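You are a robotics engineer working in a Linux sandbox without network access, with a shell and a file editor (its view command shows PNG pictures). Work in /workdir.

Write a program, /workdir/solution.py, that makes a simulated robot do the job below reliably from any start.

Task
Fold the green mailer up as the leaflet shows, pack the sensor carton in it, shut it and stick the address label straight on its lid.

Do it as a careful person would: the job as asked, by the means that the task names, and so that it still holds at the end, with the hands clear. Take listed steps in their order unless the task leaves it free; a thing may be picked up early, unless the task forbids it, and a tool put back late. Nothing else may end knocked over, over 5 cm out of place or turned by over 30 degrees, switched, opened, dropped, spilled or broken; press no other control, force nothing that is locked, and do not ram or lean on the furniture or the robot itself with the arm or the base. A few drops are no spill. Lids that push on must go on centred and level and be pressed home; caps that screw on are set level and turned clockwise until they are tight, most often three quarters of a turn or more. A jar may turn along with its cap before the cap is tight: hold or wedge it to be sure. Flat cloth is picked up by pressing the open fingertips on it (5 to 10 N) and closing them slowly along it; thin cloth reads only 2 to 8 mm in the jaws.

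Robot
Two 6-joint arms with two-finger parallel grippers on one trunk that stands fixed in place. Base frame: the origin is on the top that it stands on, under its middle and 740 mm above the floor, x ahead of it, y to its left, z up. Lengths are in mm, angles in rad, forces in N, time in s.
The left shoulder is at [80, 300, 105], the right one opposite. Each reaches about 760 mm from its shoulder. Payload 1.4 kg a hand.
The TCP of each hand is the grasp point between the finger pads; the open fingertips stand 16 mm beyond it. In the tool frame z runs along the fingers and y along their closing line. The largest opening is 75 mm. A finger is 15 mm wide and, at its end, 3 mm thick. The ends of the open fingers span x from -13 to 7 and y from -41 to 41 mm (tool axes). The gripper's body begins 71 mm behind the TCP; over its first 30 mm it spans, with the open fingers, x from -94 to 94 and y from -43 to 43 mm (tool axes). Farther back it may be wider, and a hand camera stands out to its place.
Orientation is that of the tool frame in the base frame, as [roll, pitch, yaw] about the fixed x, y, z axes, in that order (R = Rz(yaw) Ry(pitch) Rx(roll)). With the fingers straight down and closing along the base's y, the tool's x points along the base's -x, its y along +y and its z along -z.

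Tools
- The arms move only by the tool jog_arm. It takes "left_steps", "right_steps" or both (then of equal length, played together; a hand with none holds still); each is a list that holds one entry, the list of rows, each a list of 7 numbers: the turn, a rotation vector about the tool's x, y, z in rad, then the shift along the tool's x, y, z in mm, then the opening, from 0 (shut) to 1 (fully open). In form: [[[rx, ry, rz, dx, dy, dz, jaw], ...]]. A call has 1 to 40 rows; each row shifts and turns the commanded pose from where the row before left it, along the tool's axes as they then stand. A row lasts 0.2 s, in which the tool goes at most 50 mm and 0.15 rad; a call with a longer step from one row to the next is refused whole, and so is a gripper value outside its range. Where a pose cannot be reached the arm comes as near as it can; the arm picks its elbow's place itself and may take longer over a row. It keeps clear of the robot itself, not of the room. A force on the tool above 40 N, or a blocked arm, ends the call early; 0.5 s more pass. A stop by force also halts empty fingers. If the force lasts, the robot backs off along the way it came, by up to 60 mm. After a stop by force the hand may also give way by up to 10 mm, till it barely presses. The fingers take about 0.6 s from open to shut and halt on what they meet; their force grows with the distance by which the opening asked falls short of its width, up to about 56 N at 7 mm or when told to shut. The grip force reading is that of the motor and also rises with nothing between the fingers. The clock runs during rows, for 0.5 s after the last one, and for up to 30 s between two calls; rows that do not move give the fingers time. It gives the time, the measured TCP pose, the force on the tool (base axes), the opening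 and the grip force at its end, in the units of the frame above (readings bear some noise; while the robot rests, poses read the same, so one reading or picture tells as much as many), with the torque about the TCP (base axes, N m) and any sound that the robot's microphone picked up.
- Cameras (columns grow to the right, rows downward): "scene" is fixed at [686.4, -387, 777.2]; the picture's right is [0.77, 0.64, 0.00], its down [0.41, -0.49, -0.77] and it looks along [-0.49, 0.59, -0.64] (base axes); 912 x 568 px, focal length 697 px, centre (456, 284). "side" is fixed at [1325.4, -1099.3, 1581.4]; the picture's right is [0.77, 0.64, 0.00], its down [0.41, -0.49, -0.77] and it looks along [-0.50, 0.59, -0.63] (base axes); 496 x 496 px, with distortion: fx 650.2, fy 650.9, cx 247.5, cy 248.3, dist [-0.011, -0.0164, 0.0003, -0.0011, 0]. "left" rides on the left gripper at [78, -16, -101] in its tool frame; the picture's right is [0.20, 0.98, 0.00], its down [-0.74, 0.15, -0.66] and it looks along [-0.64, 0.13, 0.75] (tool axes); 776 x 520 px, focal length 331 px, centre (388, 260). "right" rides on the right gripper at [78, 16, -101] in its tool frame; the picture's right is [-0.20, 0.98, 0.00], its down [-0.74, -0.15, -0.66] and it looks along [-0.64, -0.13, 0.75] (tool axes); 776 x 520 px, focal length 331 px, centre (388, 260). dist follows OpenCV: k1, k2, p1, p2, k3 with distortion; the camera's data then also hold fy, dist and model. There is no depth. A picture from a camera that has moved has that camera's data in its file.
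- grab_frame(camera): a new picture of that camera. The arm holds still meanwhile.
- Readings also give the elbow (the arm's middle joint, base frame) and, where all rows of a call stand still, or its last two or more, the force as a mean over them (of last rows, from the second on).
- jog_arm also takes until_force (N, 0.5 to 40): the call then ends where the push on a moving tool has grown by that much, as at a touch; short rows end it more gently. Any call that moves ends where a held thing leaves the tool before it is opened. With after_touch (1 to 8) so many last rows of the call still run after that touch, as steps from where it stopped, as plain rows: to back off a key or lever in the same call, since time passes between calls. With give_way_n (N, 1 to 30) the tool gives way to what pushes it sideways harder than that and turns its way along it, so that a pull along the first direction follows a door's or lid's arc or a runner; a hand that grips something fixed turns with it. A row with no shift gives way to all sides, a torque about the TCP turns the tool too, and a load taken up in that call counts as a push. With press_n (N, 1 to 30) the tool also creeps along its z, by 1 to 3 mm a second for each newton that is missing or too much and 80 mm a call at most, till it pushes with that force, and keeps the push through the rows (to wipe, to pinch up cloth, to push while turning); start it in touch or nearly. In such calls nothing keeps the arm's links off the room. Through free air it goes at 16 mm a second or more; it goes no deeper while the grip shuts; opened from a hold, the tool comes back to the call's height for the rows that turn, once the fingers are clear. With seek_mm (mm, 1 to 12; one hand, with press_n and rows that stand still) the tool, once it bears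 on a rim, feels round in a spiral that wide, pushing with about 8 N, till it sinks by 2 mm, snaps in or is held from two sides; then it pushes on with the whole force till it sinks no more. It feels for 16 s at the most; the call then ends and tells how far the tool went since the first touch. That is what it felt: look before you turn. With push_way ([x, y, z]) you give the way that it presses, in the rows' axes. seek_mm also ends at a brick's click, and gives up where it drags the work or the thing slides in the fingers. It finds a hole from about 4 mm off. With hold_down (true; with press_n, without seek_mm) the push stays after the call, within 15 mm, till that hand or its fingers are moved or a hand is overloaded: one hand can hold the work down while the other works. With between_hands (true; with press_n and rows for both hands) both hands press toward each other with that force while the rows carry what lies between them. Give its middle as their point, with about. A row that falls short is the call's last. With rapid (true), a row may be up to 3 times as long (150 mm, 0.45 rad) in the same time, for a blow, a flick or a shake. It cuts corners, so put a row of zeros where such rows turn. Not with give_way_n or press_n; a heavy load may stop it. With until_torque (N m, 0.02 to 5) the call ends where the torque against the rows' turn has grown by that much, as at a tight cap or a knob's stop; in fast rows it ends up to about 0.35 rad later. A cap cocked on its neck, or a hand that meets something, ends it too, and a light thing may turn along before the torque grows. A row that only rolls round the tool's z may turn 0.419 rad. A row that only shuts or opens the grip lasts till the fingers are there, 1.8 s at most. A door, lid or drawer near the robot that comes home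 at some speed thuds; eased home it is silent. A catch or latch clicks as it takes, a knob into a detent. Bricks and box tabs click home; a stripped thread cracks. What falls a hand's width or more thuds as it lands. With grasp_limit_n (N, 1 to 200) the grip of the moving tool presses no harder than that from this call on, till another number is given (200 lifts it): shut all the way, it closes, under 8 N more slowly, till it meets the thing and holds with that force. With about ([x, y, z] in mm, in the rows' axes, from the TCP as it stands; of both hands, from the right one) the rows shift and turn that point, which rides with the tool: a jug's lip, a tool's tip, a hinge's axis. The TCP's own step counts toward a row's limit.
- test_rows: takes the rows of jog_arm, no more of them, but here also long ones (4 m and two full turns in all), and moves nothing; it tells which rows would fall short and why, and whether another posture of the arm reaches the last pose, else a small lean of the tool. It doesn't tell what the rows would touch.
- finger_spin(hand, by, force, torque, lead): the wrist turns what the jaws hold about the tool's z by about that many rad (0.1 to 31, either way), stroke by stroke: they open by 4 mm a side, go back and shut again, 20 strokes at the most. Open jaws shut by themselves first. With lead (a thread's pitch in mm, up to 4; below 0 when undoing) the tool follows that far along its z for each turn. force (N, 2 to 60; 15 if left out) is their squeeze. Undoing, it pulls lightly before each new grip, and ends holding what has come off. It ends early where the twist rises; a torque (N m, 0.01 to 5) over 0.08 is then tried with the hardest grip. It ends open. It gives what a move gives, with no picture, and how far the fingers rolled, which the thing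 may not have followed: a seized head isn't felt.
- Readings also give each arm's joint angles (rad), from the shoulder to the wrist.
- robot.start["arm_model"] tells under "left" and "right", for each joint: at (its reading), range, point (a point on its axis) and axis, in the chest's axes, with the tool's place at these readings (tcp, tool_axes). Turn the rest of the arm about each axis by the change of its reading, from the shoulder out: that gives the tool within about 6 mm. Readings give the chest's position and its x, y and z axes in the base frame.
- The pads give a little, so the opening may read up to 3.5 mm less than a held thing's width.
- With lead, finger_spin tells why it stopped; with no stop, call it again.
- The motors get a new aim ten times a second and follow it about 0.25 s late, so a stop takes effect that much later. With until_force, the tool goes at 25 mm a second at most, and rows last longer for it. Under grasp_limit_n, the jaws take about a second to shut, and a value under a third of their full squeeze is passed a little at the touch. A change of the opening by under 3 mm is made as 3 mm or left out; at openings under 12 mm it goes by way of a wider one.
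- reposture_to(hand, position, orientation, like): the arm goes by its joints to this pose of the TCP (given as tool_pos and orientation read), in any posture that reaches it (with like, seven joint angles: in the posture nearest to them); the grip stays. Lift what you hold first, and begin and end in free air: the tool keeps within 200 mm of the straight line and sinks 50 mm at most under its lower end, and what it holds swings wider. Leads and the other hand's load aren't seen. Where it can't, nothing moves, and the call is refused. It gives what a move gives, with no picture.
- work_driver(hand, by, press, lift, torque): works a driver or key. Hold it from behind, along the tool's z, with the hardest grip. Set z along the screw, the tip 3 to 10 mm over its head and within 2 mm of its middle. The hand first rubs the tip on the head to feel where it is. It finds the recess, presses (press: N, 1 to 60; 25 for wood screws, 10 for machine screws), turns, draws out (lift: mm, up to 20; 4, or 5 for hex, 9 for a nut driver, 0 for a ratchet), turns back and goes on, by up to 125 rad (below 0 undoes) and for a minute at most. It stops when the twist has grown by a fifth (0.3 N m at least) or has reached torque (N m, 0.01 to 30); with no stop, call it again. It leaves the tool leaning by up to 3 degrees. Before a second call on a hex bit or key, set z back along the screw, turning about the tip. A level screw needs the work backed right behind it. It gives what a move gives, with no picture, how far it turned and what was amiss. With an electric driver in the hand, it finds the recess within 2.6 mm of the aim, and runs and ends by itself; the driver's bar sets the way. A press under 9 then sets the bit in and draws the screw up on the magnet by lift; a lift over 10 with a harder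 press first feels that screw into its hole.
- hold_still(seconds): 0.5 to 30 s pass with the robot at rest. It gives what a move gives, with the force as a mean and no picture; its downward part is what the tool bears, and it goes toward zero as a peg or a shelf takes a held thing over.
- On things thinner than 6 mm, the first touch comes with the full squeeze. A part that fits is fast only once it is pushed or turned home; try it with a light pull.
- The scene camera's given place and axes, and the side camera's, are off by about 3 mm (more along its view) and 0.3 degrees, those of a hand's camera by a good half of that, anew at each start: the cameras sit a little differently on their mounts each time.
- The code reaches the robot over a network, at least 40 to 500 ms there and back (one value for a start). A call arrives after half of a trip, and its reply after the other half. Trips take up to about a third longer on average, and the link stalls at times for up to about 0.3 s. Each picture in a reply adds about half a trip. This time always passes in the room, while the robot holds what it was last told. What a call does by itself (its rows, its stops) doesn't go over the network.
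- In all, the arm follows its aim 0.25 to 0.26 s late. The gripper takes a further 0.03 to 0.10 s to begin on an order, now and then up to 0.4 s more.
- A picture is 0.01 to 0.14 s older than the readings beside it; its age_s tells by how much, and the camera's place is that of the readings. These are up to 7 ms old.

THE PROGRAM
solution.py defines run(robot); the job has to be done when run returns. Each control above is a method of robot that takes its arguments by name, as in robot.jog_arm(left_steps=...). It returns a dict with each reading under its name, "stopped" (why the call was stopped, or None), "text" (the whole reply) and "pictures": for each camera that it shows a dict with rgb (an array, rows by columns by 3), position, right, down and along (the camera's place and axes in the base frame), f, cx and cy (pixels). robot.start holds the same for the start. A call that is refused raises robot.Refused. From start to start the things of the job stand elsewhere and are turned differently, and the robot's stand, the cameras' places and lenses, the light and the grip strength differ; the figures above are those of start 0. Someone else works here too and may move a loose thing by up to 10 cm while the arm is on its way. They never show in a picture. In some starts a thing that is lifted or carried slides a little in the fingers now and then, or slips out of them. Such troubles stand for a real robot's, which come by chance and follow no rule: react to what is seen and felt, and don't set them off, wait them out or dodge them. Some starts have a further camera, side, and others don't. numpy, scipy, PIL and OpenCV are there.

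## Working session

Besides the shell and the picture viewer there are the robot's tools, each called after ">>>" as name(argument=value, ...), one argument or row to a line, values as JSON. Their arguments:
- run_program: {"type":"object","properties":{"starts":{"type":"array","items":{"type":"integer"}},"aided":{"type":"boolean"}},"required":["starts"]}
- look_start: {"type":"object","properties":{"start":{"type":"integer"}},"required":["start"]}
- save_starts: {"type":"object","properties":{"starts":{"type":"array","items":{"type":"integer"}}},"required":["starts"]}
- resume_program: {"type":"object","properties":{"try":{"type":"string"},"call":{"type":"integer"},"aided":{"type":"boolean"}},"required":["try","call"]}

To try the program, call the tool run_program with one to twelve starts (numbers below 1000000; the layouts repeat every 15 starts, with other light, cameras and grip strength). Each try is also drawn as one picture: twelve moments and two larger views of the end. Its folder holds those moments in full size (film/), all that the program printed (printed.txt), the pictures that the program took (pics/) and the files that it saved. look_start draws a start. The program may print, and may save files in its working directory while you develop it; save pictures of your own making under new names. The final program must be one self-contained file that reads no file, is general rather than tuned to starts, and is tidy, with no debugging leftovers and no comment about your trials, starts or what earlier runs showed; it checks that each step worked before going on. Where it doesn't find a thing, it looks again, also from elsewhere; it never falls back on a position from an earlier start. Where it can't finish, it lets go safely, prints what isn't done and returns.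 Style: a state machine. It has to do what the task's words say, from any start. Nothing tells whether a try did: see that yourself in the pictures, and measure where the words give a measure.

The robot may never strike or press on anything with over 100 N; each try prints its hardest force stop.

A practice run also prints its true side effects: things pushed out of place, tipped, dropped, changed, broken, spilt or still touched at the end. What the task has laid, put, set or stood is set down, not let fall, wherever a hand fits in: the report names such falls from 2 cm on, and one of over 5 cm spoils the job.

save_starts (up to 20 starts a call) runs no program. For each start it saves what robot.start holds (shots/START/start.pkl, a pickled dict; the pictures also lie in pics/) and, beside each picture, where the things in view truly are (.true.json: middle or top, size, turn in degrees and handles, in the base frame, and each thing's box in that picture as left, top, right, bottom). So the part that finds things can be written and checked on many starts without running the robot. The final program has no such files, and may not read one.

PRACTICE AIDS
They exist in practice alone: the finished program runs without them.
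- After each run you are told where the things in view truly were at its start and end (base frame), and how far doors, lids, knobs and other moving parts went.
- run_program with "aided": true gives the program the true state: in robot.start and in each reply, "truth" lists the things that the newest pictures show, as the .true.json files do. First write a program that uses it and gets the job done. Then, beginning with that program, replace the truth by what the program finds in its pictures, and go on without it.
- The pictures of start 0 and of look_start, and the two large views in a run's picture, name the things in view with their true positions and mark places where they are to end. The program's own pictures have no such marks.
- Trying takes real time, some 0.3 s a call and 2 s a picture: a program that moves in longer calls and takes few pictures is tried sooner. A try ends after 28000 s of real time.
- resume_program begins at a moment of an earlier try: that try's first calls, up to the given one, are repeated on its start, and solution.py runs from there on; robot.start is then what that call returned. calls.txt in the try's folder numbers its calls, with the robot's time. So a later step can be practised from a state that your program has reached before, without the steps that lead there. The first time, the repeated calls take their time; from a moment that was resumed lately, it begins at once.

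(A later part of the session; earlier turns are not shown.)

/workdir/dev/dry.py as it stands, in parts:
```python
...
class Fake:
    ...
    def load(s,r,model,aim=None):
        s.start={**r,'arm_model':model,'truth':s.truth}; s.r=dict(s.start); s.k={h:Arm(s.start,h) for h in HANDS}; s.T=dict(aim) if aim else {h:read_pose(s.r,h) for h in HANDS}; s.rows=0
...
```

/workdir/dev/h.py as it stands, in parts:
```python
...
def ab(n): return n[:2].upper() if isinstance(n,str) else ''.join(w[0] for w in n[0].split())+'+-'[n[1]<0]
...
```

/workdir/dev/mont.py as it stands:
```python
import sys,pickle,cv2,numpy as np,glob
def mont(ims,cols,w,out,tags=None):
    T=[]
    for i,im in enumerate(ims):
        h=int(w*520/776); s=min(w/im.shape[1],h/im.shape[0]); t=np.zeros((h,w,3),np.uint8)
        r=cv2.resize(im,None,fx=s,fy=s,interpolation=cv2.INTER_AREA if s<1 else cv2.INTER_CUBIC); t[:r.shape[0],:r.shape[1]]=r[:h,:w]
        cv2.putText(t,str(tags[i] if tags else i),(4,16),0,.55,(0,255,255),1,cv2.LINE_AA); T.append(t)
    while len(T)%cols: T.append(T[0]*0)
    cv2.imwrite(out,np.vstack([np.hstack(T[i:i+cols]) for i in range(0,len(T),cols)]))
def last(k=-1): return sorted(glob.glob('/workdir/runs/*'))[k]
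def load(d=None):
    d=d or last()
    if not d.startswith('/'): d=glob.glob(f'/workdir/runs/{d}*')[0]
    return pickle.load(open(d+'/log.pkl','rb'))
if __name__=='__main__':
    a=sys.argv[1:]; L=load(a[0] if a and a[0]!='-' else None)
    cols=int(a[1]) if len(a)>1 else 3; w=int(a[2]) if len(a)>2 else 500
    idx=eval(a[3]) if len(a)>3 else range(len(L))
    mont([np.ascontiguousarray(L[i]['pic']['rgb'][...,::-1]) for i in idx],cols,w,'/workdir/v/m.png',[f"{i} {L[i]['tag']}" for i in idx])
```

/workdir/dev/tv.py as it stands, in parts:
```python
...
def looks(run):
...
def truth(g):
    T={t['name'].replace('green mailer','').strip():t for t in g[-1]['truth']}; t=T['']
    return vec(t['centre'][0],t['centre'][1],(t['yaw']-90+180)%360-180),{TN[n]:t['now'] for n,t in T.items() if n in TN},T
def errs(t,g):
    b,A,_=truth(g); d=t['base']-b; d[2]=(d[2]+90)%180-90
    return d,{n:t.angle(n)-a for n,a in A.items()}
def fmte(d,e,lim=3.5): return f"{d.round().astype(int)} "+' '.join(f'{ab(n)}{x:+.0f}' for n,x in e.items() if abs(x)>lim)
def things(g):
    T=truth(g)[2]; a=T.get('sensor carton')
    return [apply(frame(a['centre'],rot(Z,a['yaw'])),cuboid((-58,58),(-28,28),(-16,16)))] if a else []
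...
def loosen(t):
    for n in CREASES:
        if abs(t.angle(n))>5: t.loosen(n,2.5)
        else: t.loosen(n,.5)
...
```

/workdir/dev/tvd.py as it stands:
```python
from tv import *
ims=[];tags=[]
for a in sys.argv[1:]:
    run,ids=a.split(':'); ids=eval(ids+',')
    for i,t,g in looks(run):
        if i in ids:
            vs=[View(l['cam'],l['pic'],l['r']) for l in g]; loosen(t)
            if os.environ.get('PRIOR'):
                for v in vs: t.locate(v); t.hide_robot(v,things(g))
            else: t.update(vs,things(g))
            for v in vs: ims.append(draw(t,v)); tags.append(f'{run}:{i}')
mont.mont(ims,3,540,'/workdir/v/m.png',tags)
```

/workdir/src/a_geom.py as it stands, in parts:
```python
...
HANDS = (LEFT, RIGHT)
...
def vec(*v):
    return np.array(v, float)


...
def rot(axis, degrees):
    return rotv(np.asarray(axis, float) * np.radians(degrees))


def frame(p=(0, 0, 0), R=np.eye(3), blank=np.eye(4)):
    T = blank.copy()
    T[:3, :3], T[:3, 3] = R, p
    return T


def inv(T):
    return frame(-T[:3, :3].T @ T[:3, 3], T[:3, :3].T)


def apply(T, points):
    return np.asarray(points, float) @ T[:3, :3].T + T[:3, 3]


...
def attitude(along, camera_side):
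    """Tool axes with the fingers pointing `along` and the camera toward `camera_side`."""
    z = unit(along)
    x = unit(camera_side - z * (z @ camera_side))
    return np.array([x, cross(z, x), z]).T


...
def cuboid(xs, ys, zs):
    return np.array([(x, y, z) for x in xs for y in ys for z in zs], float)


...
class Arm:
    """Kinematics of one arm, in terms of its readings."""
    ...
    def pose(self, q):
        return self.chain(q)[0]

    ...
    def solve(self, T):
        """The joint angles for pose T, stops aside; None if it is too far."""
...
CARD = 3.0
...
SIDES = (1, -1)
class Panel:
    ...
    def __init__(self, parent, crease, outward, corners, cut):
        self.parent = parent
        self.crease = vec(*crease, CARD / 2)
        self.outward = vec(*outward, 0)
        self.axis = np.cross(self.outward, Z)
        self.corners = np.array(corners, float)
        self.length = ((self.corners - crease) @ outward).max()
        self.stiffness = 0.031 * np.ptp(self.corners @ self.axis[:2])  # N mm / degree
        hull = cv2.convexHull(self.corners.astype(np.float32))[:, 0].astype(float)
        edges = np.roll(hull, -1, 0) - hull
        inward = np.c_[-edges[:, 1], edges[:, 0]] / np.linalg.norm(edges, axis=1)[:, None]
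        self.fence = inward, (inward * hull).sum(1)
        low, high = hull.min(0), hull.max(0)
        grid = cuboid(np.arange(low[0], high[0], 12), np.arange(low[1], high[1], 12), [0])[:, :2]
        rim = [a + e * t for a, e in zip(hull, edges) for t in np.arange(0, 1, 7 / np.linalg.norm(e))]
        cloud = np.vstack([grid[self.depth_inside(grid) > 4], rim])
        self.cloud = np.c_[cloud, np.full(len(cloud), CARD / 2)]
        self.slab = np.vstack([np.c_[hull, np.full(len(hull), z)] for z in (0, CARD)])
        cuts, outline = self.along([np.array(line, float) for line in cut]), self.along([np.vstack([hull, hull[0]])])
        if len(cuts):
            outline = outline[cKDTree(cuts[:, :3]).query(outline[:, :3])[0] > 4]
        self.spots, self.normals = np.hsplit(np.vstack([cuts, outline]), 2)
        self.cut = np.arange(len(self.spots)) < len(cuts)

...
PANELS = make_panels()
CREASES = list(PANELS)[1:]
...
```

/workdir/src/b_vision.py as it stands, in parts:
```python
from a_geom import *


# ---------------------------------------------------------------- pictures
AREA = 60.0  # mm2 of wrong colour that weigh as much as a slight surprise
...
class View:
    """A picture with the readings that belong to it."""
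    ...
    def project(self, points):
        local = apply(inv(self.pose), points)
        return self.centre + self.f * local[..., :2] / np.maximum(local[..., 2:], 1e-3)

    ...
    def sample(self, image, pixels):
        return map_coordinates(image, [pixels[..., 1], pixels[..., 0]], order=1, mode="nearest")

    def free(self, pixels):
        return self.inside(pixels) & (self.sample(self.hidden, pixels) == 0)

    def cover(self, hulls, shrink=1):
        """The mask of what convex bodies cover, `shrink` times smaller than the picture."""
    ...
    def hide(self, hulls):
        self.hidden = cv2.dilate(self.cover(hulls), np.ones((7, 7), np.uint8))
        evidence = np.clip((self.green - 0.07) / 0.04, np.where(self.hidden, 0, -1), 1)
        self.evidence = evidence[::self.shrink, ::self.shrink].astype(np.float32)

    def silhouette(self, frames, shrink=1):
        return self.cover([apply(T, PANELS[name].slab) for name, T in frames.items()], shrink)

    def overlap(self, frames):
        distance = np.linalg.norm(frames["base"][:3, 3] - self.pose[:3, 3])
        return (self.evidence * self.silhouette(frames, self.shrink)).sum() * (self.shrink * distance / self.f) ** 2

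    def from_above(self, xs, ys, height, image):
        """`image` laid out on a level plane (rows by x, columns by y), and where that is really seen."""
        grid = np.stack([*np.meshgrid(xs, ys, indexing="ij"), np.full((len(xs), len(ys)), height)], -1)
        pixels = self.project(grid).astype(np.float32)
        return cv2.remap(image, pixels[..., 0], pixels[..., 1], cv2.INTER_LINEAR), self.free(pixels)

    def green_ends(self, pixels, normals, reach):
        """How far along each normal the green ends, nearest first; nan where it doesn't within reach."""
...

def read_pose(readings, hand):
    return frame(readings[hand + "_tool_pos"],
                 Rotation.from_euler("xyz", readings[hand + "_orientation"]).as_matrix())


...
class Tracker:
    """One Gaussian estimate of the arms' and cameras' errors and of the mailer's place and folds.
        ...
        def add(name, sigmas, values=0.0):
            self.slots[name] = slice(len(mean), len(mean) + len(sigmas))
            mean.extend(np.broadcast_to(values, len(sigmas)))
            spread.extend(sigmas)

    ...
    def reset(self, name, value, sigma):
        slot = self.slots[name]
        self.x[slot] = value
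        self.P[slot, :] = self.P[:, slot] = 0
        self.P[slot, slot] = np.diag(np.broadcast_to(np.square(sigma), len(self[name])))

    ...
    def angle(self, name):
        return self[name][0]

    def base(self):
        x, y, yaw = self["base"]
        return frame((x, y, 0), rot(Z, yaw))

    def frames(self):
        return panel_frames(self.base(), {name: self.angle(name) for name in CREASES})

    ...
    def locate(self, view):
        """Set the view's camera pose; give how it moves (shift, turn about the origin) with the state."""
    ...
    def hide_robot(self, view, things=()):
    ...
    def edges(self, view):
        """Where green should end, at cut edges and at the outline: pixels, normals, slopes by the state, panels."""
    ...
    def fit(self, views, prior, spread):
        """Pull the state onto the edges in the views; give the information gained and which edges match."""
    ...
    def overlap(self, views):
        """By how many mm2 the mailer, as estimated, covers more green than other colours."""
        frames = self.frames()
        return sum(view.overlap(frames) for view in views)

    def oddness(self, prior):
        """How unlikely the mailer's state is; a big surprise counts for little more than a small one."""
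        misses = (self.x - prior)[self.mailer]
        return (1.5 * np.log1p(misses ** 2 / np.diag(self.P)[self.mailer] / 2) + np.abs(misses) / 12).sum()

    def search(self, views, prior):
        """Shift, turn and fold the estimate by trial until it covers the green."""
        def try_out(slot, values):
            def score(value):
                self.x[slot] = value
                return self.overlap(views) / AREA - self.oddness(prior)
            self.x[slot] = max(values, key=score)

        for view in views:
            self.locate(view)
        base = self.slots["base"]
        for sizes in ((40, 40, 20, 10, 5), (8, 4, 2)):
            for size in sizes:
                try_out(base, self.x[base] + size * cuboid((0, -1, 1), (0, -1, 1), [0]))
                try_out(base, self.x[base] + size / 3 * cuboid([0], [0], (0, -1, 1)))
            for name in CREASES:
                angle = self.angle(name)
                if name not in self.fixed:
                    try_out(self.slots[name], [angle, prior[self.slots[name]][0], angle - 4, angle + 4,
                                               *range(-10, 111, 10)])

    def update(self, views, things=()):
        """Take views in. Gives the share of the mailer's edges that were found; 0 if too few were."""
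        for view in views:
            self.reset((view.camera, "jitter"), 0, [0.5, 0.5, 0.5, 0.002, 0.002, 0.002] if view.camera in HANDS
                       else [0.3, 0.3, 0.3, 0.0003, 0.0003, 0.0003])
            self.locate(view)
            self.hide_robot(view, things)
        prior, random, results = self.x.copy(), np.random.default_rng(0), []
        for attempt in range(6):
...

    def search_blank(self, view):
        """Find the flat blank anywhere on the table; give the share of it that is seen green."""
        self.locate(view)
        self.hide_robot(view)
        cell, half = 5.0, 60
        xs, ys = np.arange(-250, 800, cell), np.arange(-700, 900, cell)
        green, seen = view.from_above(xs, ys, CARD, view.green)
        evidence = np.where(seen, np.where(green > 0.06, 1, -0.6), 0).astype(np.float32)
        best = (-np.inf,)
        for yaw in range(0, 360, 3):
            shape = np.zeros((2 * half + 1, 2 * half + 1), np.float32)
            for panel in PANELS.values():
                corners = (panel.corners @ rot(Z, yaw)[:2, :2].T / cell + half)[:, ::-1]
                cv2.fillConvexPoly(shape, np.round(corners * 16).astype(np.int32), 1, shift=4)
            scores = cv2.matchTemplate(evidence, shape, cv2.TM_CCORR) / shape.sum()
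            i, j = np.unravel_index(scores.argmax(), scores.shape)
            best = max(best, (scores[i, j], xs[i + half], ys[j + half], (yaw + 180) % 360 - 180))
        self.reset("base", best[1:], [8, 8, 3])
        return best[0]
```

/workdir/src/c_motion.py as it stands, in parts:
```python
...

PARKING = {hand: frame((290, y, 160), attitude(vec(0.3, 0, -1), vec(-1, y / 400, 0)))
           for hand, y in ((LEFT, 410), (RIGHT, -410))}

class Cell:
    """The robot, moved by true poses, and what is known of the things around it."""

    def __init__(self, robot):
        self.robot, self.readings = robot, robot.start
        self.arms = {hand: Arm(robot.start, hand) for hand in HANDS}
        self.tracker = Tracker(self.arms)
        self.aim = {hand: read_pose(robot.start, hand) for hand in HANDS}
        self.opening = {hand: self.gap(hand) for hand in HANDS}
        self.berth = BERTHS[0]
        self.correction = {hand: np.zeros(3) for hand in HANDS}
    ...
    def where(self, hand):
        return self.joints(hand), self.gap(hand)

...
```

```bash
cd /workdir; python3 - <<'EOF'
s=open('src/c_motion.py').read()
a=s.index("PARKING = {"); b=s.index("\n\nclass Cell:")
s=s[:a]+'''PARKING = {hand: frame((165, y, 180), attitude(vec(0.1, y / 1900, -1), vec(-1, -y / 250, 0)))
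           for hand, y in ((LEFT, 525), (RIGHT, -525))}
'''+s[b:]
open('src/c_motion.py','w').write(s)
EOF
cd dev; (python3 tv.py 023_start1 023_start2 024 026 027 > /tmp/a.txt &  python3 tv.py 028 030 031 032 050 051 052 > /tmp/b.txt; wait); cut -c1-150 /tmp/a.txt /tmp/b.txt
```

```text
023_start1 1 l 0.83/112 w1/2 0.9s [-1 -2  0]  -> [ 0 -7  1] BA+28 LI-4
023_start2 2 l 0.98/126 w1/2 0.9s [ 5 -3  0]  -> [ 6 -3  0] 
023_start2 3 l 0.00/125 w1/6 2.1s [ 6 -3  0]  -> [ 6 -3  0] 
023_start2 4 r 0.96/188 w1/2 0.9s [ 5 -2  0]  -> [ 6 -1  0] 
023_start2 5 r 0.97/218 w0/2 0.8s [ 6 -1  0]  -> [ 6 -1  0] 
023_start2 6 r 0.94/192 w0/2 0.8s [ 6 -1  0]  -> [ 7 -2  0] 
023_start2 7 s 0.95/220 w1/2 1.1s [ 7 -2  0]  -> [ 7 -2  0] 
024 26 l 0.70/37 w1/2 0.5s [0 0 0]  -> [  0 -12   0] 
026 0 r 0.52/48 w2/6 1.1s [-3  0  0]  -> [-2 40  0] 
026 5 l 0.07/323 w1/6 1.4s [0 0 0]  -> [0 0 0] w++6
027 8 l 0.15/340 w4/6 1.3s [ 0  3 -1]  -> [ 0  3 -1] o-+5
027 14 sl 0.77/459 w2/6 2.2s [ 1 -1  0]  -> [ 0 -1  0] BA+17
028 5 l 0.14/318 w3/6 2.8s [0 3 0]  -> [0 3 0] o-+5
030 0 l 0.12/425 w4/6 2.2s [1 0 0]  -> [1 0 0] o-+5
031 4 sr 0.83/168 w2/6 2.7s [2 0 1]  -> [ 0 -1  0] o+-6
031 7 l 0.75/150 w1/6 2.4s [2 0 1]  -> [ -1 -17   0] o++14 o--16
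031 13 slr 0.38/361 w1/6 5.2s [0 0 0] w-+12 w++15 -> [0 0 0] w-+12 w++15
031 19 l 0.53/167 w5/6 2.5s [0 0 0] w-+36 w++7 -> [167  -8  56] o+-7 BA+12 be+-57 be--8 w-+36 w++7
032 8 r 0.96/158 w1/2 1.1s [-2 -2  0]  -> [-1  0  0] t++19
032 27 sr 0.13/167 w2/6 3.5s [0 0 0] w--14 w++13 -> [0 0 0] w--14 w++13
032 31 l 0.96/112 w1/2 1.0s [0 0 0] w--17 w++45 -> [0 1 0] w--17 w++45
032 33 sl 0.87/360 w3/6 5.4s [0 0 0] w--17 w++45 -> [-1  0  0] w--17 w++45
032 37 s 0.00/3 w1/2 1.0s [0 0 0] w--17 w++45 -> [0 0 0] w--17 w++45
051 8 slr 0.93/427 w3/4 4.5s [0 0 0]  -> [-1 -2  0] FR+12 TU+12
```

```bash
cd /workdir/dev; python3 - <<'EOF'
from tv import *
ims=[]
for run,ids in (('026',(0,5)),('030',(0,)),('031',(7,)),('024',(26,)),('023_start1',(1,))):
  for i,t,g in looks(run):
    if i in ids:
        v=View(g[0]['cam'],g[0]['pic'],g[0]['r']); loosen(t); t.locate(v); t.hide_robot(v,things(g)); x=t.x.copy()
        def pic():
            im=np.ascontiguousarray(v.rgb[...,::-1]).copy(); im=(255*(im/255.)**.6).astype(np.uint8); e=cv2.resize(v.evidence,im.shape[1::-1],interpolation=0); s=v.silhouette(t.frames())
            im[(e>0.3)&(s==0)]=(0,255,255); im[(e<-.3)&(s>0)]=(0,0,255); return im
        ims.append(pic()); a=t.overlap([v]); t.search([v],x); print(run,i,round(a),round(t.overlap([v])),round(t.oddness(x)),fmte(*errs(t,g))); ims.append(pic())
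mont.mont(ims,4,420,'/workdir/v/m.png')
EOF
```

```text
026 0 3085 5459 9 [-3 30  0] 
026 5 60690 123026 141 [ 129 -102   26] FR-92 fe--13 o++90 o--4 w++69 TU+31
030 0 51748 81369 120 [  96 -105  -18] FR-103 fe--96 o-+59 w--7 TU+8
031 7 23968 30754 25 [  2 -25   2] o++20 o--24
024 26 40604 43631 9 [  5 -10   0] be--5
023_start1 1 68011 72488 31 [ -4 -24  -2] BA+30 LI-4
```

View /workdir/v/m.png

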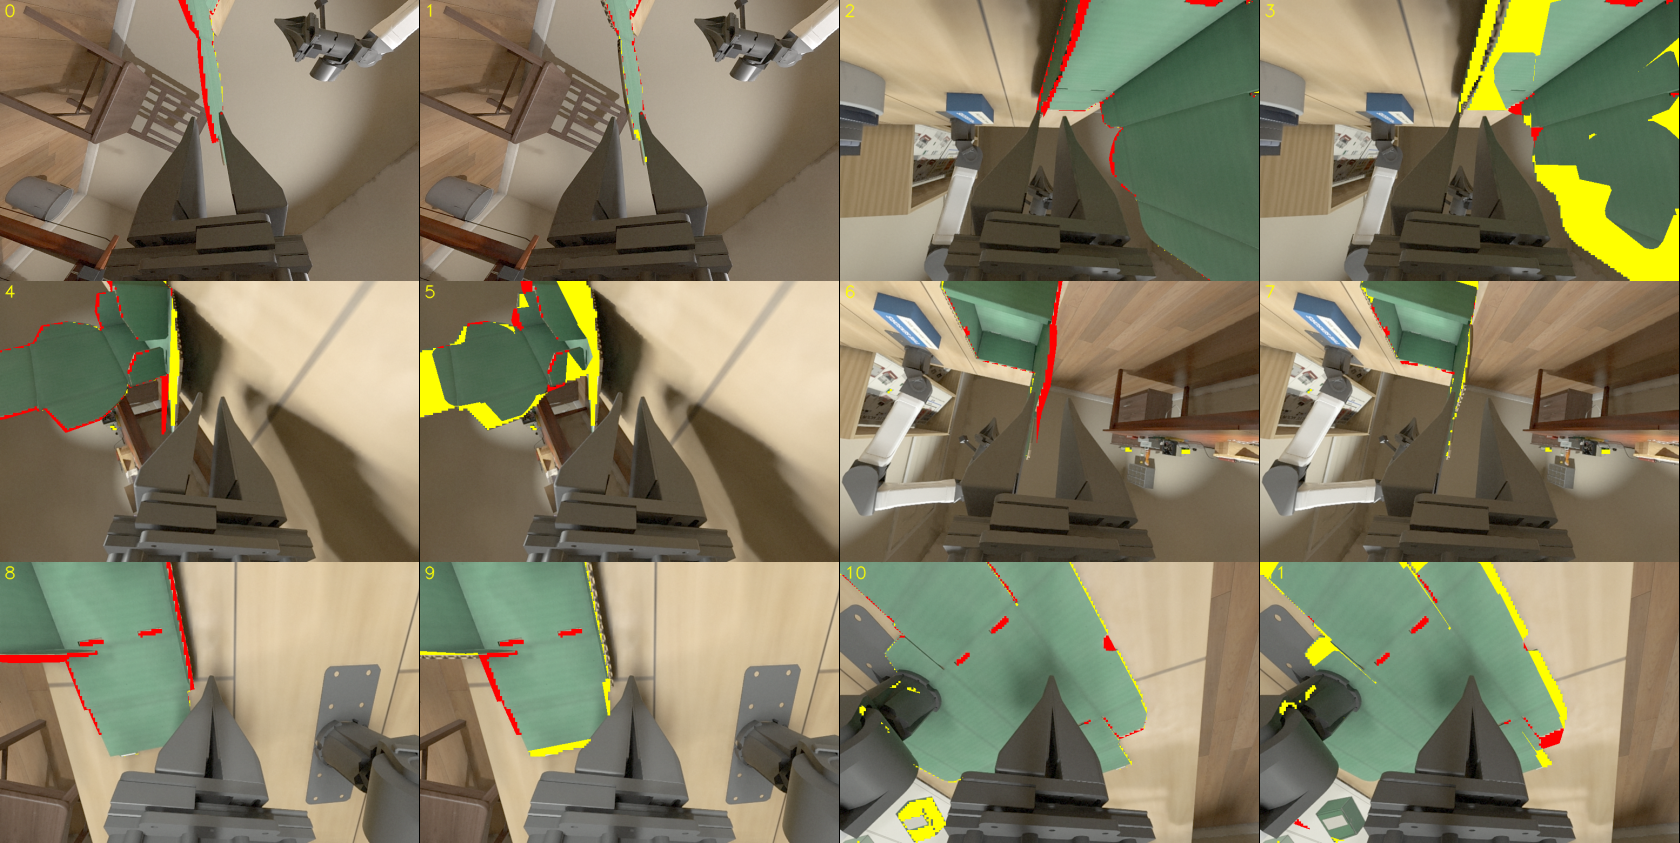

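```bash
cd /workdir; python3 - <<'EOF'
s=open('src/b_vision.py').read()
a=s.index("    def silhouette(self"); b=s.index("    def from_above(self")
s=s[:a]+'''    def silhouette(self, frames):
        return self.cover([apply(T, PANELS[name].slab) for name, T in frames.items()])

    def overlap(self, frames):
        eye = self.pose[:3, 3]
        faces = [apply(T, PANELS[name].faces[int((eye - T[:3, 3]) @ T[:3, 2] > CARD / 2)]) for name, T in frames.items()]
        return (self.evidence * self.cover(faces, self.shrink)).sum()

'''+s[b:]
s=s.replace('''        self.evidence = evidence[::self.shrink, ::self.shrink].astype(np.float32)
''','''        distance = 140 if self.camera in HANDS else np.linalg.norm(self.pose[:3, 3] - 300 * X)
        self.evidence = evidence[::self.shrink, ::self.shrink] * (self.shrink * distance / self.f) ** 2
''')
open('src/b_vision.py','w').write(s)
s=open('src/a_geom.py').read()
s=s.replace("        self.slab = np.vstack([np.c_[hull, np.full(len(hull), z)] for z in (0, CARD)])\n","        self.faces = [np.c_[hull, np.full(len(hull), z)] for z in (0, CARD)]\n        self.slab = np.vstack(self.faces)\n")
open('src/a_geom.py','w').write(s)
EOF
cd dev; (python3 tv.py 023_start1 023_start2 024 026 027 > /tmp/a.txt &  python3 tv.py 028 030 031 032 050 051 052 > /tmp/b.txt; wait); cut -c1-150 /tmp/a.txt /tmp/b.txt; python3 tvd.py 023_start2:3 027:14 051:8 032:8
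```

```text
023_start2 2 l 0.98/125 w0/2 1.5s [ 5 -3  0]  -> [ 6 -3  0] 
023_start2 4 r 0.96/188 w0/2 1.5s [ 5 -2  0]  -> [ 6 -1  0] 
023_start2 5 r 0.97/218 w0/2 1.2s [ 6 -1  0]  -> [ 6 -1  0] 
023_start2 6 r 0.94/192 w1/2 1.5s [ 6 -1  0]  -> [ 7 -2  0] 
023_start2 7 s 0.95/220 w0/2 1.5s [ 7 -2  0]  -> [ 7 -2  0] 
030 0 l 0.86/188 w0/6 3.4s [1 0 0]  -> [ 1 -1  0] o-+5
031 13 slr 0.64/365 w4/6 8.7s [0 0 0] w-+12 w++15 -> [ -5 -26   1] be--8 w--38 w++14
031 19 l 0.00/101 w1/6 2.7s [0 0 0] w-+36 w++7 -> [0 0 0] w-+36 w++7
032 27 sr 0.57/122 w1/2 1.7s [0 0 0] w--14 w++13 -> [-4 -1  1] FR-14 w--14 w++11
032 31 l 0.96/112 w1/2 1.2s [0 0 0] w--17 w++45 -> [0 1 0] w--17 w++45
032 33 sl 0.86/360 w2/6 6.5s [0 0 0] w--17 w++45 -> [-1  0  0] w--17 w++45
032 37 s 0.00/3 w0/2 1.3s [0 0 0] w--17 w++45 -> [0 0 0] w--17 w++45
051 8 slr 0.93/427 w3/4 7.0s [0 0 0]  -> [-1 -1  0] FR+7 TU+12
```

```bash
cd /workdir/dev; cat > tvp.py <<'EOF'
from tv import *
rng=np.random.default_rng(1); mode=sys.argv[1]; n=ok=lost=0
for run in sys.argv[2:]:
    for i,t,g in looks(run):
        vs=[View(l['cam'],l['pic'],l['r']) for l in g]; e0=errs(t,g); loosen(t); b,A,_=truth(g)
        if mode=='base':
            a=rng.random()*360; t['base'][:]+=vec(cos(a),sin(a),0)*rng.uniform(30,100)+Z*rng.uniform(-15,15); what=''
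        else:
            c=[k for k in A if abs(A[k])>20 and (isinstance(k,str) or k[0] not in('top','inner')) and not (A.get(('outer',1),0)>85 and A.get(('outer',-1),0)>85 and k not in('lid','tuck',('wing',1),('wing',-1)))]
            k=c[rng.integers(len(c))] if c and rng.random()<.5 else ['front','back',('front ear',1),('back ear',-1),('outer',1),('wing',-1)][rng.integers(6)]
            t.reset(k,t.angle(k)+(rng.uniform(25,70) if t.angle(k)<45 else -rng.uniform(20,45)),6); what=ab(k)
        e0=errs(t,g); t0=time.time(); sh=t.update(vs,things(g)); d,e=errs(t,g); n+=1
        bad=np.abs(d).max()>7.5 or max(map(abs,e.values()))>6; ok+=not bad; lost+=bad and sh<=.5
        if bad: print(run,i,''.join(v.camera[0] for v in vs),f'{sh:.2f}/{len(t.matched)} w{t.won}/{t.tries}',fmte(*e0,9),'->',fmte(d,e,5) if sh>.5 else 'LOST',flush=True)
print(mode,n,'ok',ok,'lost',lost)
EOF
(python3 tvp.py base 023_start2 026 028 030 050 052 > /tmp/a.txt &  python3 tvp.py fold 023_start2 026 028 030 050 052 > /tmp/b.txt; wait); cut -c1-150 /tmp/a.txt /tmp/b.txt
```

```text
023_start2 0 l 0.94/126 w1/2 [-100  -14  -11]  -> [ -9  -6 -10] 
023_start2 2 l 0.82/125 w2/6 [ 33 -54   2]  -> [ 9 -5  2] 
023_start2 3 l 0.85/91 w1/2 [87 11  1]  -> [ 8 -1  1] 
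023_start2 6 r 0.94/192 w1/2 [20 45  8]  -> [10 -2  0] 
023_start2 9 l 0.94/124 w1/2 [ 78 -19   1]  -> [  5 -18   0] 
023_start2 16 l 0.65/152 w3/6 [65 17 -1]  -> [ 0 16 -1] 
023_start2 19 l 0.56/193 w3/6 [-40 -27  10]  -> [  6 -28   1] 
023_start2 22 l 0.74/145 w5/6 [53 69  6]  -> [-11 -12   6] 
023_start2 25 l 0.24/141 w2/6 [13 32 11]  -> LOST
023_start2 28 r 0.21/163 w5/6 [-4 29  4]  -> LOST
026 0 r 0.00/41 w2/6 [13 73  9]  -> LOST
026 12 r 0.30/234 w5/6 [ 17 -29  10]  -> LOST
026 28 l 0.47/121 w1/6 [43 22  8]  -> LOST
028 0 r 0.31/199 w2/6 [-12 -38  -4]  -> LOST
028 2 l 0.43/120 w2/6 [-78 -46   7]  -> LOST
028 5 l 0.37/243 w4/6 [34 31 -7]  -> LOST
030 0 l 0.56/177 w5/6 [-20  48   2]  -> [-19  15   2] o-+5
050 0 l 0.89/98 w1/2 [24 53 -8]  -> [-3  8  0] 
050 1 r 0.31/107 w5/6 [ 30 -50  14]  -> LOST
050 3 sl 0.92/342 w1/2 [-58 -58   4]  -> [0 1 0] FR+9
050 5 sl 0.91/323 w1/2 [-21  54  13]  -> [0 1 0] FR+11
050 9 l 0.00/23 w1/2 [30 96  8]  -> LOST
base 61 ok 39 lost 10
023_start2 0 l 0.94/131 w0/2 [-4 -6  0] fe++68 -> [ 5 -4  0] fe++68
023_start2 3 l 0.90/90 w0/2 [ 6 -3  0] w-+44 -> [ 5 -2  0] w-+44
023_start2 4 r 0.88/190 w3/6 [ 5 -2  0] BA+44 -> [ 6 -1  0] BA+44
023_start2 7 s 0.95/218 w1/2 [ 7 -2  0] FR+49 -> [ 8 -2  0] FR+12
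023_start2 9 l 0.95/119 w0/2 [0 0 0] o++60 -> [1 0 0] o++60
023_start2 16 l 0.29/178 w1/6 [0 0 0] FR+58 -> LOST
023_start2 19 l 0.92/154 w3/6 [ 1 -1  0] fe++68 -> [ 1 -1  0] fe++69
023_start2 23 sl 0.97/455 w0/2 [-18   0  -1] be-+30 -> [ 0 -1  0] be-+6
023_start2 25 l 0.90/154 w0/6 [ 0 -1  0] fe++53 -> [ 0 -1  0] fe++53
023_start2 29 sr 0.93/359 w4/6 [-5  0  0] fe++65 -> [0 0 0] fe++65
026 0 r 0.80/50 w0/2 [-3  0  0] o++63 -> [-3  0  0] o++63
026 5 l 0.53/174 w2/6 [0 0 0] FR-40 -> [ 7  0 -3] FR-40
026 6 s 0.80/152 w3/4 [ 0 -2  0] FR-40 -> [ 5 -1  2] FR-40
026 12 r 0.92/238 w1/2 [1 1 0] w-+46 -> [0 0 0] w-+46
026 18 l 0.33/108 w5/6 [ 0 -1 -1] w-+68 -> LOST
026 22 sl 0.86/398 w0/2 [0 0 0] fe--37 -> [1 0 0] fe--36
026 26 s 0.71/185 w2/6 [0 0 0] w-+64 -> [0 0 0] w-+64
028 0 r 0.84/210 w0/6 [ 0 -1  0] w-+62 -> [0 0 0] w-+62
028 1 s 0.94/224 w1/2 [1 0 0] fe+-41 -> [0 0 0] fe+-41
028 2 l 0.95/128 w0/2 [-3  0  0] fe+-29 -> [-2  0  0] fe+-21
028 3 sl 0.93/240 w1/2 [-3  0  0] fe+-26 -> [1 1 0] fe+-16
028 5 l 0.79/226 w5/6 [0 3 0] o-+42 -> [ 0 -7  0] o-+58 BA-7 LI+8
030 0 l 0.84/194 w0/6 [1 0 0] FR-23 -> [ 1 -1  0] FR-22 o-+5
030 3 s 0.83/121 w0/6 [0 0 0] fe+-31 -> [ 0 -1  0] fe+-31
030 10 l 0.90/126 w1/2 [0 0 0] be+-26 -> [0 0 0] be+-25
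030 11 s 0.94/156 w0/2 [ 0 -1  1] be--22 -> [-1 -2  0] be--17
030 12 r 0.77/121 w2/6 [ 0 -1  1] be--37 -> [-1  1  0] be--37
050 1 r 0.91/138 w1/2 [-1 -2  0] fe+-36 -> [-1 -1  0] fe+-36
050 5 sl 0.92/373 w1/2 [0 0 0] be--29 -> [0 1 0] be--16
050 9 l 0.95/88 w0/2 [0 1 0] w--23 -> [0 1 0] w--23
050 18 slr 0.82/303 w2/6 [0 0 0] w+-27 -> [-1 -1  0] w+-37
052 0 s 0.96/283 w0/2 [0 0 0] w+-34 -> [-1 -1  0] w+-34
fold 61 ok 29 lost 2
```

```bash
cd /workdir; python3 - <<'EOF'
s=open('src/b_vision.py').read()
a=s.index("    def update(self, views"); b=s.index("    def search_blank(")
s=s[:a]+'''    def scan(self, views, name):
        """Turn one crease to where most edges are found."""
        def score(angle):
            self[name][0], total = angle, 0.0
            for view in views:
                pixels, normals, slopes, _, blur = self.edges(view)
                if len(pixels):
                    reach = 1.8 * blur + 2 * np.abs(slopes[:, self.slots[name].start])
                    total += (np.isfinite(view.green_ends(pixels, normals, reach)) - 0.5).sum() / 2
            return total + self.overlap(views) / AREA

        self[name][0] = max(range(-8, 111, 4), key=score)

    def settle(self, views, prior):
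        """Fit from the present state on; give its score, the state, the information and the edges that match."""
        surprise = np.zeros(len(prior))
        surprise[self.mailer] = (self.x - prior)[self.mailer]
        surprised = np.abs(surprise) > 2 * np.sqrt(np.diag(self.P))
        information, matched = self.fit(views, prior + surprise * surprised, self.P + np.diag(surprised * 36.0))
        others = np.delete(np.arange(len(prior)), self.mailer)
        drift = (self.x - prior)[others]
        score = (self.overlap(views) / AREA + (matched[:, 1] - 0.4).sum() / 2 - self.oddness(prior)
                 - drift @ np.linalg.solve(self.P[np.ix_(others, others)], drift) / 2)
        return score, self.x.copy(), information, matched

    def update(self, views, things=()):
        """Take views in. Gives the share of the mailer's edges that were found, or 0 if they were too few."""
        for view in views:
            self.reset((view.camera, "jitter"), 0, [0.5, 0.5, 0.5, 0.002, 0.002, 0.002] if view.camera in HANDS
                       else [0.3, 0.3, 0.3, 0.0003, 0.0003, 0.0003])
            self.locate(view)
            self.hide_robot(view, things)
        prior, random, scanned = self.x.copy(), np.random.default_rng(0), {"base", *self.fixed}
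        best = self.settle(views, prior)
        for attempt in range(7):
            self.x, (owners, found) = best[1].copy(), best[3].T
            wanting = dict(zip(PANELS, np.bincount(owners, 0.55 - found, len(PANELS))))
            worst = max(wanting, key=lambda name: wanting[name] * (name not in scanned))
            if attempt < 2 and (attempt == 0 or (found - 0.8).sum() < 0):
                self.x = best[1].copy() if attempt else prior.copy()
                self.search(views, prior)
            elif worst not in scanned and wanting[worst] > 2.5 and (found - 0.5).sum() > 0:
                self.scan(views, worst)
                scanned.add(worst)
            elif (found - 0.7).sum() < 0:
                self.x += np.linalg.cholesky(self.P) @ random.standard_normal(len(prior))
            else:
                continue
            best = max(best, self.settle(views, prior), key=lambda result: result[0])
        _, self.x, information, self.matched = best
        share = self.matched[:, 1].mean() if self.matched[:, 1].sum() >= 20 else 0.0
        if share > 0.6:
            P = np.linalg.inv(information)
            self.P = (P + P.T) / 2
        else:
            self.x, share = prior, 0.0
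        for view in views:
            self.locate(view)
        return share

'''+s[b:]
open('src/b_vision.py','w').write(s)
EOF
cd dev; sed -i 's/ w{t.won}\/{t.tries}//' tv.py tvp.py; (python3 tvp.py fold 026 028 030 > /tmp/b.txt &); python3 - <<'EOF'
from tv import *
ims=[]
for n in (0,2,6,11):
    st=pickle.load(open(f'/workdir/shots/{n}/start.pkl','rb')); T=json.load(open(glob.glob(f'/workdir/shots/{n}/pics/*scene*.true.json')[0])); T=T['things'] if isinstance(T,dict) else T
    for t in T:
        if t['name'] in('sensor carton','address label'):
            b=t['box']; cx,cy=(b[0]+b[2])//2,(b[1]+b[3])//2; im=np.pad(st['pictures']['scene']['rgb'],((80,80),(80,80),(0,0)))[cy+80-50:cy+80+50,cx+5:cx+155,::-1]; ims.append(np.ascontiguousarray(im))
L=mont.load('032')
for i in (2,3,5): ims.append(np.ascontiguousarray(L[i]['pic']['rgb'][...,::-1]))
ims.append(np.ascontiguousarray(mont.load('054')[0]['pic']['rgb'][...,::-1]))
mont.mont(ims,4,420,'/workdir/v/m.png')
EOF
```

```text
(no output)
```

View /workdir/v/m.png

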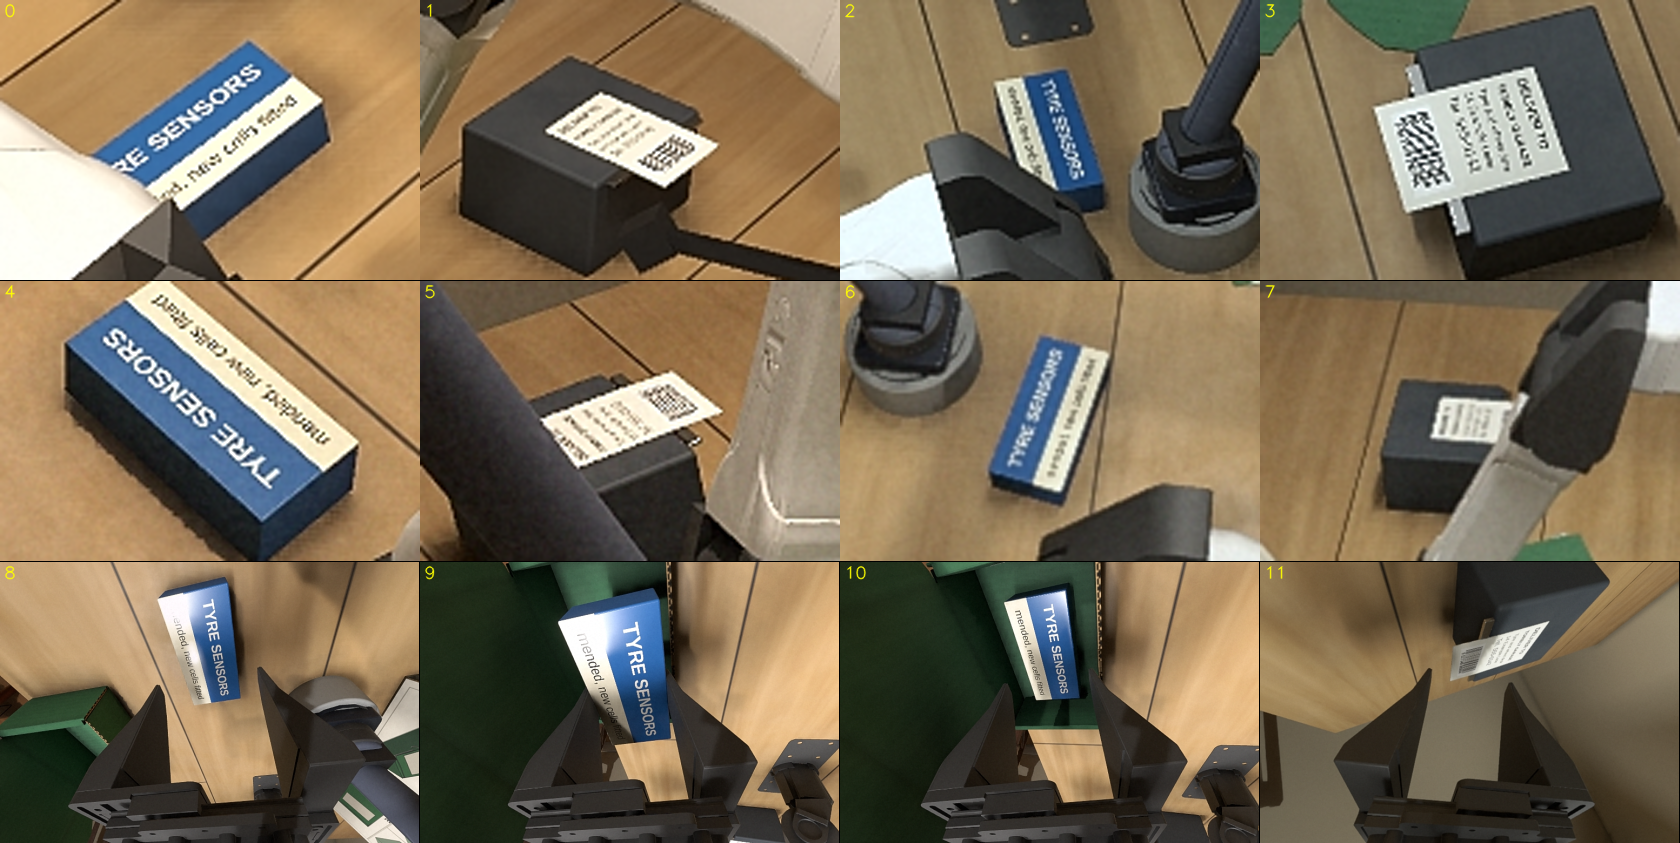

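```bash
cd /workdir; cut -c1-150 /tmp/b.txt; python3 - <<'EOF'
s=open('src/b_vision.py').read()
s=s.replace('''        def try_out(slot, values):
            def score(value):
                self.x[slot] = value
                return self.overlap(views) / AREA - self.oddness(prior)
            self.x[slot] = max(values, key=score)

        for view in views:
            self.locate(view)
        base = self.slots["base"]
        for sizes in ((40, 40, 20, 10, 5), (8, 4, 2)):
            for size in sizes:
                try_out(base, self.x[base] + size * cuboid((0, -1, 1), (0, -1, 1), [0]))
                try_out(base, self.x[base] + size / 3 * cuboid([0], [0], (0, -1, 1)))
            for name in CREASES:
                angle = self.angle(name)
                if name not in self.fixed:
                    try_out(self.slots[name], [angle, prior[self.slots[name]][0], angle - 4, angle + 4,
                                               *range(-10, 111, 10)])
''','''        def score(name, value):
            self[name][:] = value
            return self.overlap(views) / AREA - self.oddness(prior)

        for view in views:
            self.locate(view)
        for sizes in ((40, 40, 20, 10, 5), (8, 4, 2)):
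            self["base"][:] = climb(partial(score, "base"), self["base"].copy(), sizes, (1, 1, 0.3))
            for name in CREASES:
                angle = self.angle(name)
                if name not in self.fixed:
                    self[name][0] = max(angle, prior[self.slots[name]][0], angle - 4, angle + 4, *range(-10, 111, 10),
                                        key=partial(score, name))
''')
s=s.replace('''def read_pose(''','''def climb(score, start, sizes, scale=(1, 1, 1)):
    """Improve two shifts and a turn by steps of the given sizes."""
    for size in sizes:
        for steps in (cuboid((0, -1, 1), (0, -1, 1), [0]), cuboid([0], [0], (0, -1, 1))):
            start = max(start + size * steps * scale, key=score)
    return start


def level(place, height=0.0):
    return frame((*place[:2], height), rot(Z, place[2]))


def read_pose(''')
s=s.replace('''        x, y, yaw = self["base"]
        return frame((x, y, 0), rot(Z, yaw))
''','''        return level(self["base"])
''')
s+='''

# ---------------------------------------------------------------- the carton and the label
# Carton frame: origin under its middle, x along it, y toward the blue band of its top.
# Label frame: origin in its middle, x toward the end that juts over the feeder, z out of the printed face.

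CARTON = vec(115, 56, 32)
CARTON_CORNERS = cuboid((-0.5, 0.5), (-0.5, 0.5), (0, 1)) * CARTON
LABEL = vec(94, 62)
LABEL_HEIGHT = 75.0
FEEDER = vec(-98, -57, -LABEL_HEIGHT), vec(20, 57, 0)


def find_carton(views):
    """The carton's place by its blue; None if it isn't seen."""
    band = cuboid((-0.5, 0.5), (-0.5, -0.08), [1]) * CARTON
    xs, ys, seeds, evidence = np.arange(-100, 560, 5.0), np.arange(-650, 650, 5.0), [], []
    for view in views:
        r, g, b = np.moveaxis(view.smooth, 2, 0)
        blue = np.clip((np.minimum(b - r, 4 * (b - g)) / (b + r + 20) - 0.2) / 0.06, -0.6, 1)
        blue = np.where(view.hidden, 0, cv2.morphologyEx(blue, cv2.MORPH_CLOSE, np.ones((3, 3)))).astype(np.float32)
        above, seen = view.from_above(xs, ys, CARTON[2], blue)
        density = cv2.blur(np.maximum(above, 0) * seen, (9, 9))
        i, j = np.unravel_index(density.argmax(), density.shape)
        if density[i, j] > 0.2:
            seeds += [vec(xs[i], ys[j], yaw) for yaw in range(0, 360, 45)]
        evidence.append(blue[::2, ::2] / view.f ** 2 * 4 * np.sum((view.pose[:3, 3] - (xs[i], ys[j], 0)) ** 2))

    def score(place):
        T = level(place)
        return sum((blue * (view.cover([apply(T, CARTON_CORNERS)], 2) - 1.3 * view.cover([apply(T, band)], 2))).sum()
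                   for view, blue in zip(views, evidence))

    if not seeds:
        return None
    place = max((climb(score, seed, (16, 16, 12, 8, 6, 4)) for seed in seeds), key=score)
    place = climb(score, place, (4, 3, 2, 2, 1, 1, 0.5))
    return place if score(place) > 2000 else None


def label_rim(inset, reach=LABEL[0]):
    """Spots `inset` mm inside the label's rim, up to `reach` mm from its printed end, and their normals."""
    (a, b), end = LABEL / 2 - inset, LABEL[0] / 2
    rows = [(-a, y, 0, -1, 0, 0) for y in np.arange(-26, 27, 2)]
    rows += [(x, s * b, 0, 0, s, 0) for x in np.arange(4 - end, reach - end - 3, 2) for s in SIDES]
    return np.hsplit(np.array(rows, float), 2)


def find_label(view):
    """The place of the white label on its dark feeder; None if it isn't seen."""
    cell, half = 4.0, 32
    light = np.log(view.smooth.min(2) + 12)
    xs, ys = np.arange(-200, 600, cell), np.arange(-800, 800, cell)
    above, seen = view.from_above(xs, ys, LABEL_HEIGHT, light)
    above = np.where(seen, above, np.median(light)).astype(np.float32)
    grid, best = cuboid(*[np.arange(-half, half + 1) * cell] * 2, [0]), (-np.inf,)
    for yaw in range(0, 360, 6):
        local = (grid @ rot(Z, yaw))[:, :2].reshape(2 * half + 1, -1, 2)
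        white = (np.abs(local) < LABEL / 2).all(2)
        dark = (local > FEEDER[0][:2]).all(2) & (local < FEEDER[1][:2]).all(2) & ~white
        scores = np.minimum.reduce([
            cv2.matchTemplate(above, (white / white.sum() - part / part.sum()).astype(np.float32), cv2.TM_CCORR)
            for part in (dark & (local[..., 1] > 31), dark & (local[..., 1] < -31), dark & (local[..., 0] < -47))])
        i, j = np.unravel_index(scores.argmax(), scores.shape)
        best = max(best, (scores[i, j], xs[i + half], ys[j + half], yaw))

    def contrasts(place, width):
        inside, outside = (view.project(apply(level(place, LABEL_HEIGHT), label_rim(inset, 58)[0]))
                           for inset in (width, -width))
        return (view.sample(light, inside) - view.sample(light, outside)) * (view.free(inside) & view.free(outside))

    place = vec(*best[1:])
    for width, sizes in ((4, (4, 4, 2)), (2, (2, 1)), (0.8, (1, 0.5, 0.25))):
        place = climb(lambda trial: contrasts(trial, width).mean(), place, sizes)
    return place if (contrasts(place, 2.5) > 0.6).mean() > 0.8 else None


def fit_label(view, label_at, start, reach):
    """Fit three numbers, that `label_at` makes a frame of, to where a label covers green; None if there is none."""
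    def contrasts(numbers, width):
        inside, outside = (view.project(apply(label_at(numbers), label_rim(inset, reach)[0]))
                           for inset in (width, -width))
        return (view.sample(green, outside) - view.sample(green, inside)) * (view.free(inside) & view.free(outside))

    green = np.clip(view.green / 0.14, 0, 1)
    for width, sizes in ((9, (8, 6, 4)), (4, (4, 2)), (2, (2, 1)), (0.8, (1, 0.5, 0.25))):
        start = climb(lambda trial: contrasts(trial, width).mean(), start, sizes)
    return start if (contrasts(start, 2) > 0.5).mean() > 0.55 else None
'''
s=s.replace("from a_geom import *\n","from a_geom import *\nfrom functools import partial\n")
open('src/b_vision.py','w').write(s)
EOF
cd dev; cat > tf.py <<'EOF'
from tv import *
def tr(n,cam):
    T=json.load(open(glob.glob(f'/workdir/shots/{n}/pics/*{cam}*.true.json')[0])); T=T['things'] if isinstance(T,dict) else T
    return {t['name']:t for t in T}
def d(p,t,off): return 'None' if p is None else (np.r_[p[:2]-t['centre'][:2],(p[2]-t['yaw']+off+90)%180-90].round(1).tolist(),round(p[2])) if t else ('??',p)
for n in map(int,sys.argv[1:]):
    st=pickle.load(open(f'/workdir/shots/{n}/start.pkl','rb')); t=Tracker({h:Arm(st,h) for h in HANDS}); v=View('scene',st['pictures']['scene'],st); t.locate(v); t.hide_robot(v); T=tr(n,'scene')
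    t0=time.time(); c=find_carton([v]); t1=time.time(); l=find_label(v)
    print(n,'carton',d(c,T.get('sensor carton'),0),'%.1fs'%(t1-t0),'label',d(l,T.get('address label'),90),'%.1fs'%(time.time()-t1),flush=True)
EOF
ls ../shots; python3 tf.py $(seq 0 14)
```

```text
026 0 r 0.80/50 [-3  0  0] o++31 -> [-3  0  0] o++31
026 1 sr 0.74/314 [0 0 0] w-+39 -> [0 0 0] w-+40
026 7 r 0.99/91 [0 0 0] w-+39 -> [0 1 0] w-+39
026 12 r 0.89/256 [1 1 0] be+-30 -> [0 0 0] be+-9
026 17 s 0.00/168 [ 4 -1 -1] BA-45 -> LOST
026 26 s 0.84/161 [0 0 0] fe+-33 -> [0 0 0] fe+-33
026 28 l 0.76/108 [0 0 0] FR-22 -> [1 0 0] FR-20
028 0 r 0.92/200 [ 0 -1  0] o++52 -> [0 0 0] o++54
028 1 s 0.91/227 [1 0 0] be+-42 -> [0 0 0] be+-38
028 5 l 0.89/206 [0 3 0] o++34 -> [ 0 -2  0] o++34
030 0 l 0.77/190 [1 0 0] o++34 -> [ 1 -1  0] o++34 o-+5
030 1 sl 0.92/383 [ 0 -2  0] fe+-43 -> [ 0 -2  0] fe+-43
030 3 s 0.91/143 [0 0 0] w-+47 -> [ 0 -1  0] w-+47
030 5 r 0.91/110 [0 0 0] be--36 -> [0 0 0] be--36
030 10 l 0.80/109 [0 0 0] o++54 -> [0 0 0] o++54
030 12 r 0.77/122 [ 0 -1  1] FR-42 -> [-1  1  0] FR-42
030 13 sr 0.95/384 [-1  0 -1] fe+-30 -> [ 0 -1  0] fe+-10
fold 30 ok 13 lost 1
0
1
10
11
12
13
14
2
3
4
5
6
7
8
9
0 carton None 0.4s label None 0.3s
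1 carton None 0.4s label ([-7.2, -2.5, -1.2], 0) 0.4s
2 carton ([-6.0, -7.5, 1.0], 91) 0.5s label ([-6.2, -2.8, -0.2], 0) 0.3s
3 carton None 0.0s label None 0.4s
4 carton None 0.5s label ([2.8, 1.0, 0.8], 1) 0.4s
5 carton None 0.0s label None 0.3s
6 carton None 0.5s label None 0.3s
7 carton None 0.0s label None 0.3s
8 carton ([-1.5, -0.5, 1.0], 90) 0.5s label None 0.3s
9 carton None 0.0s label None 0.3s
10 carton ([5.5, -7.5, -1.0], 88) 0.5s label None 0.3s
11 carton None 0.5s label None 0.4s
12 carton None 0.0s label None 0.4s
13 carton None 0.4s label ([3.8, 4.5, -0.5], 0) 0.4s
14 carton None 0.4s label None 0.3s
```

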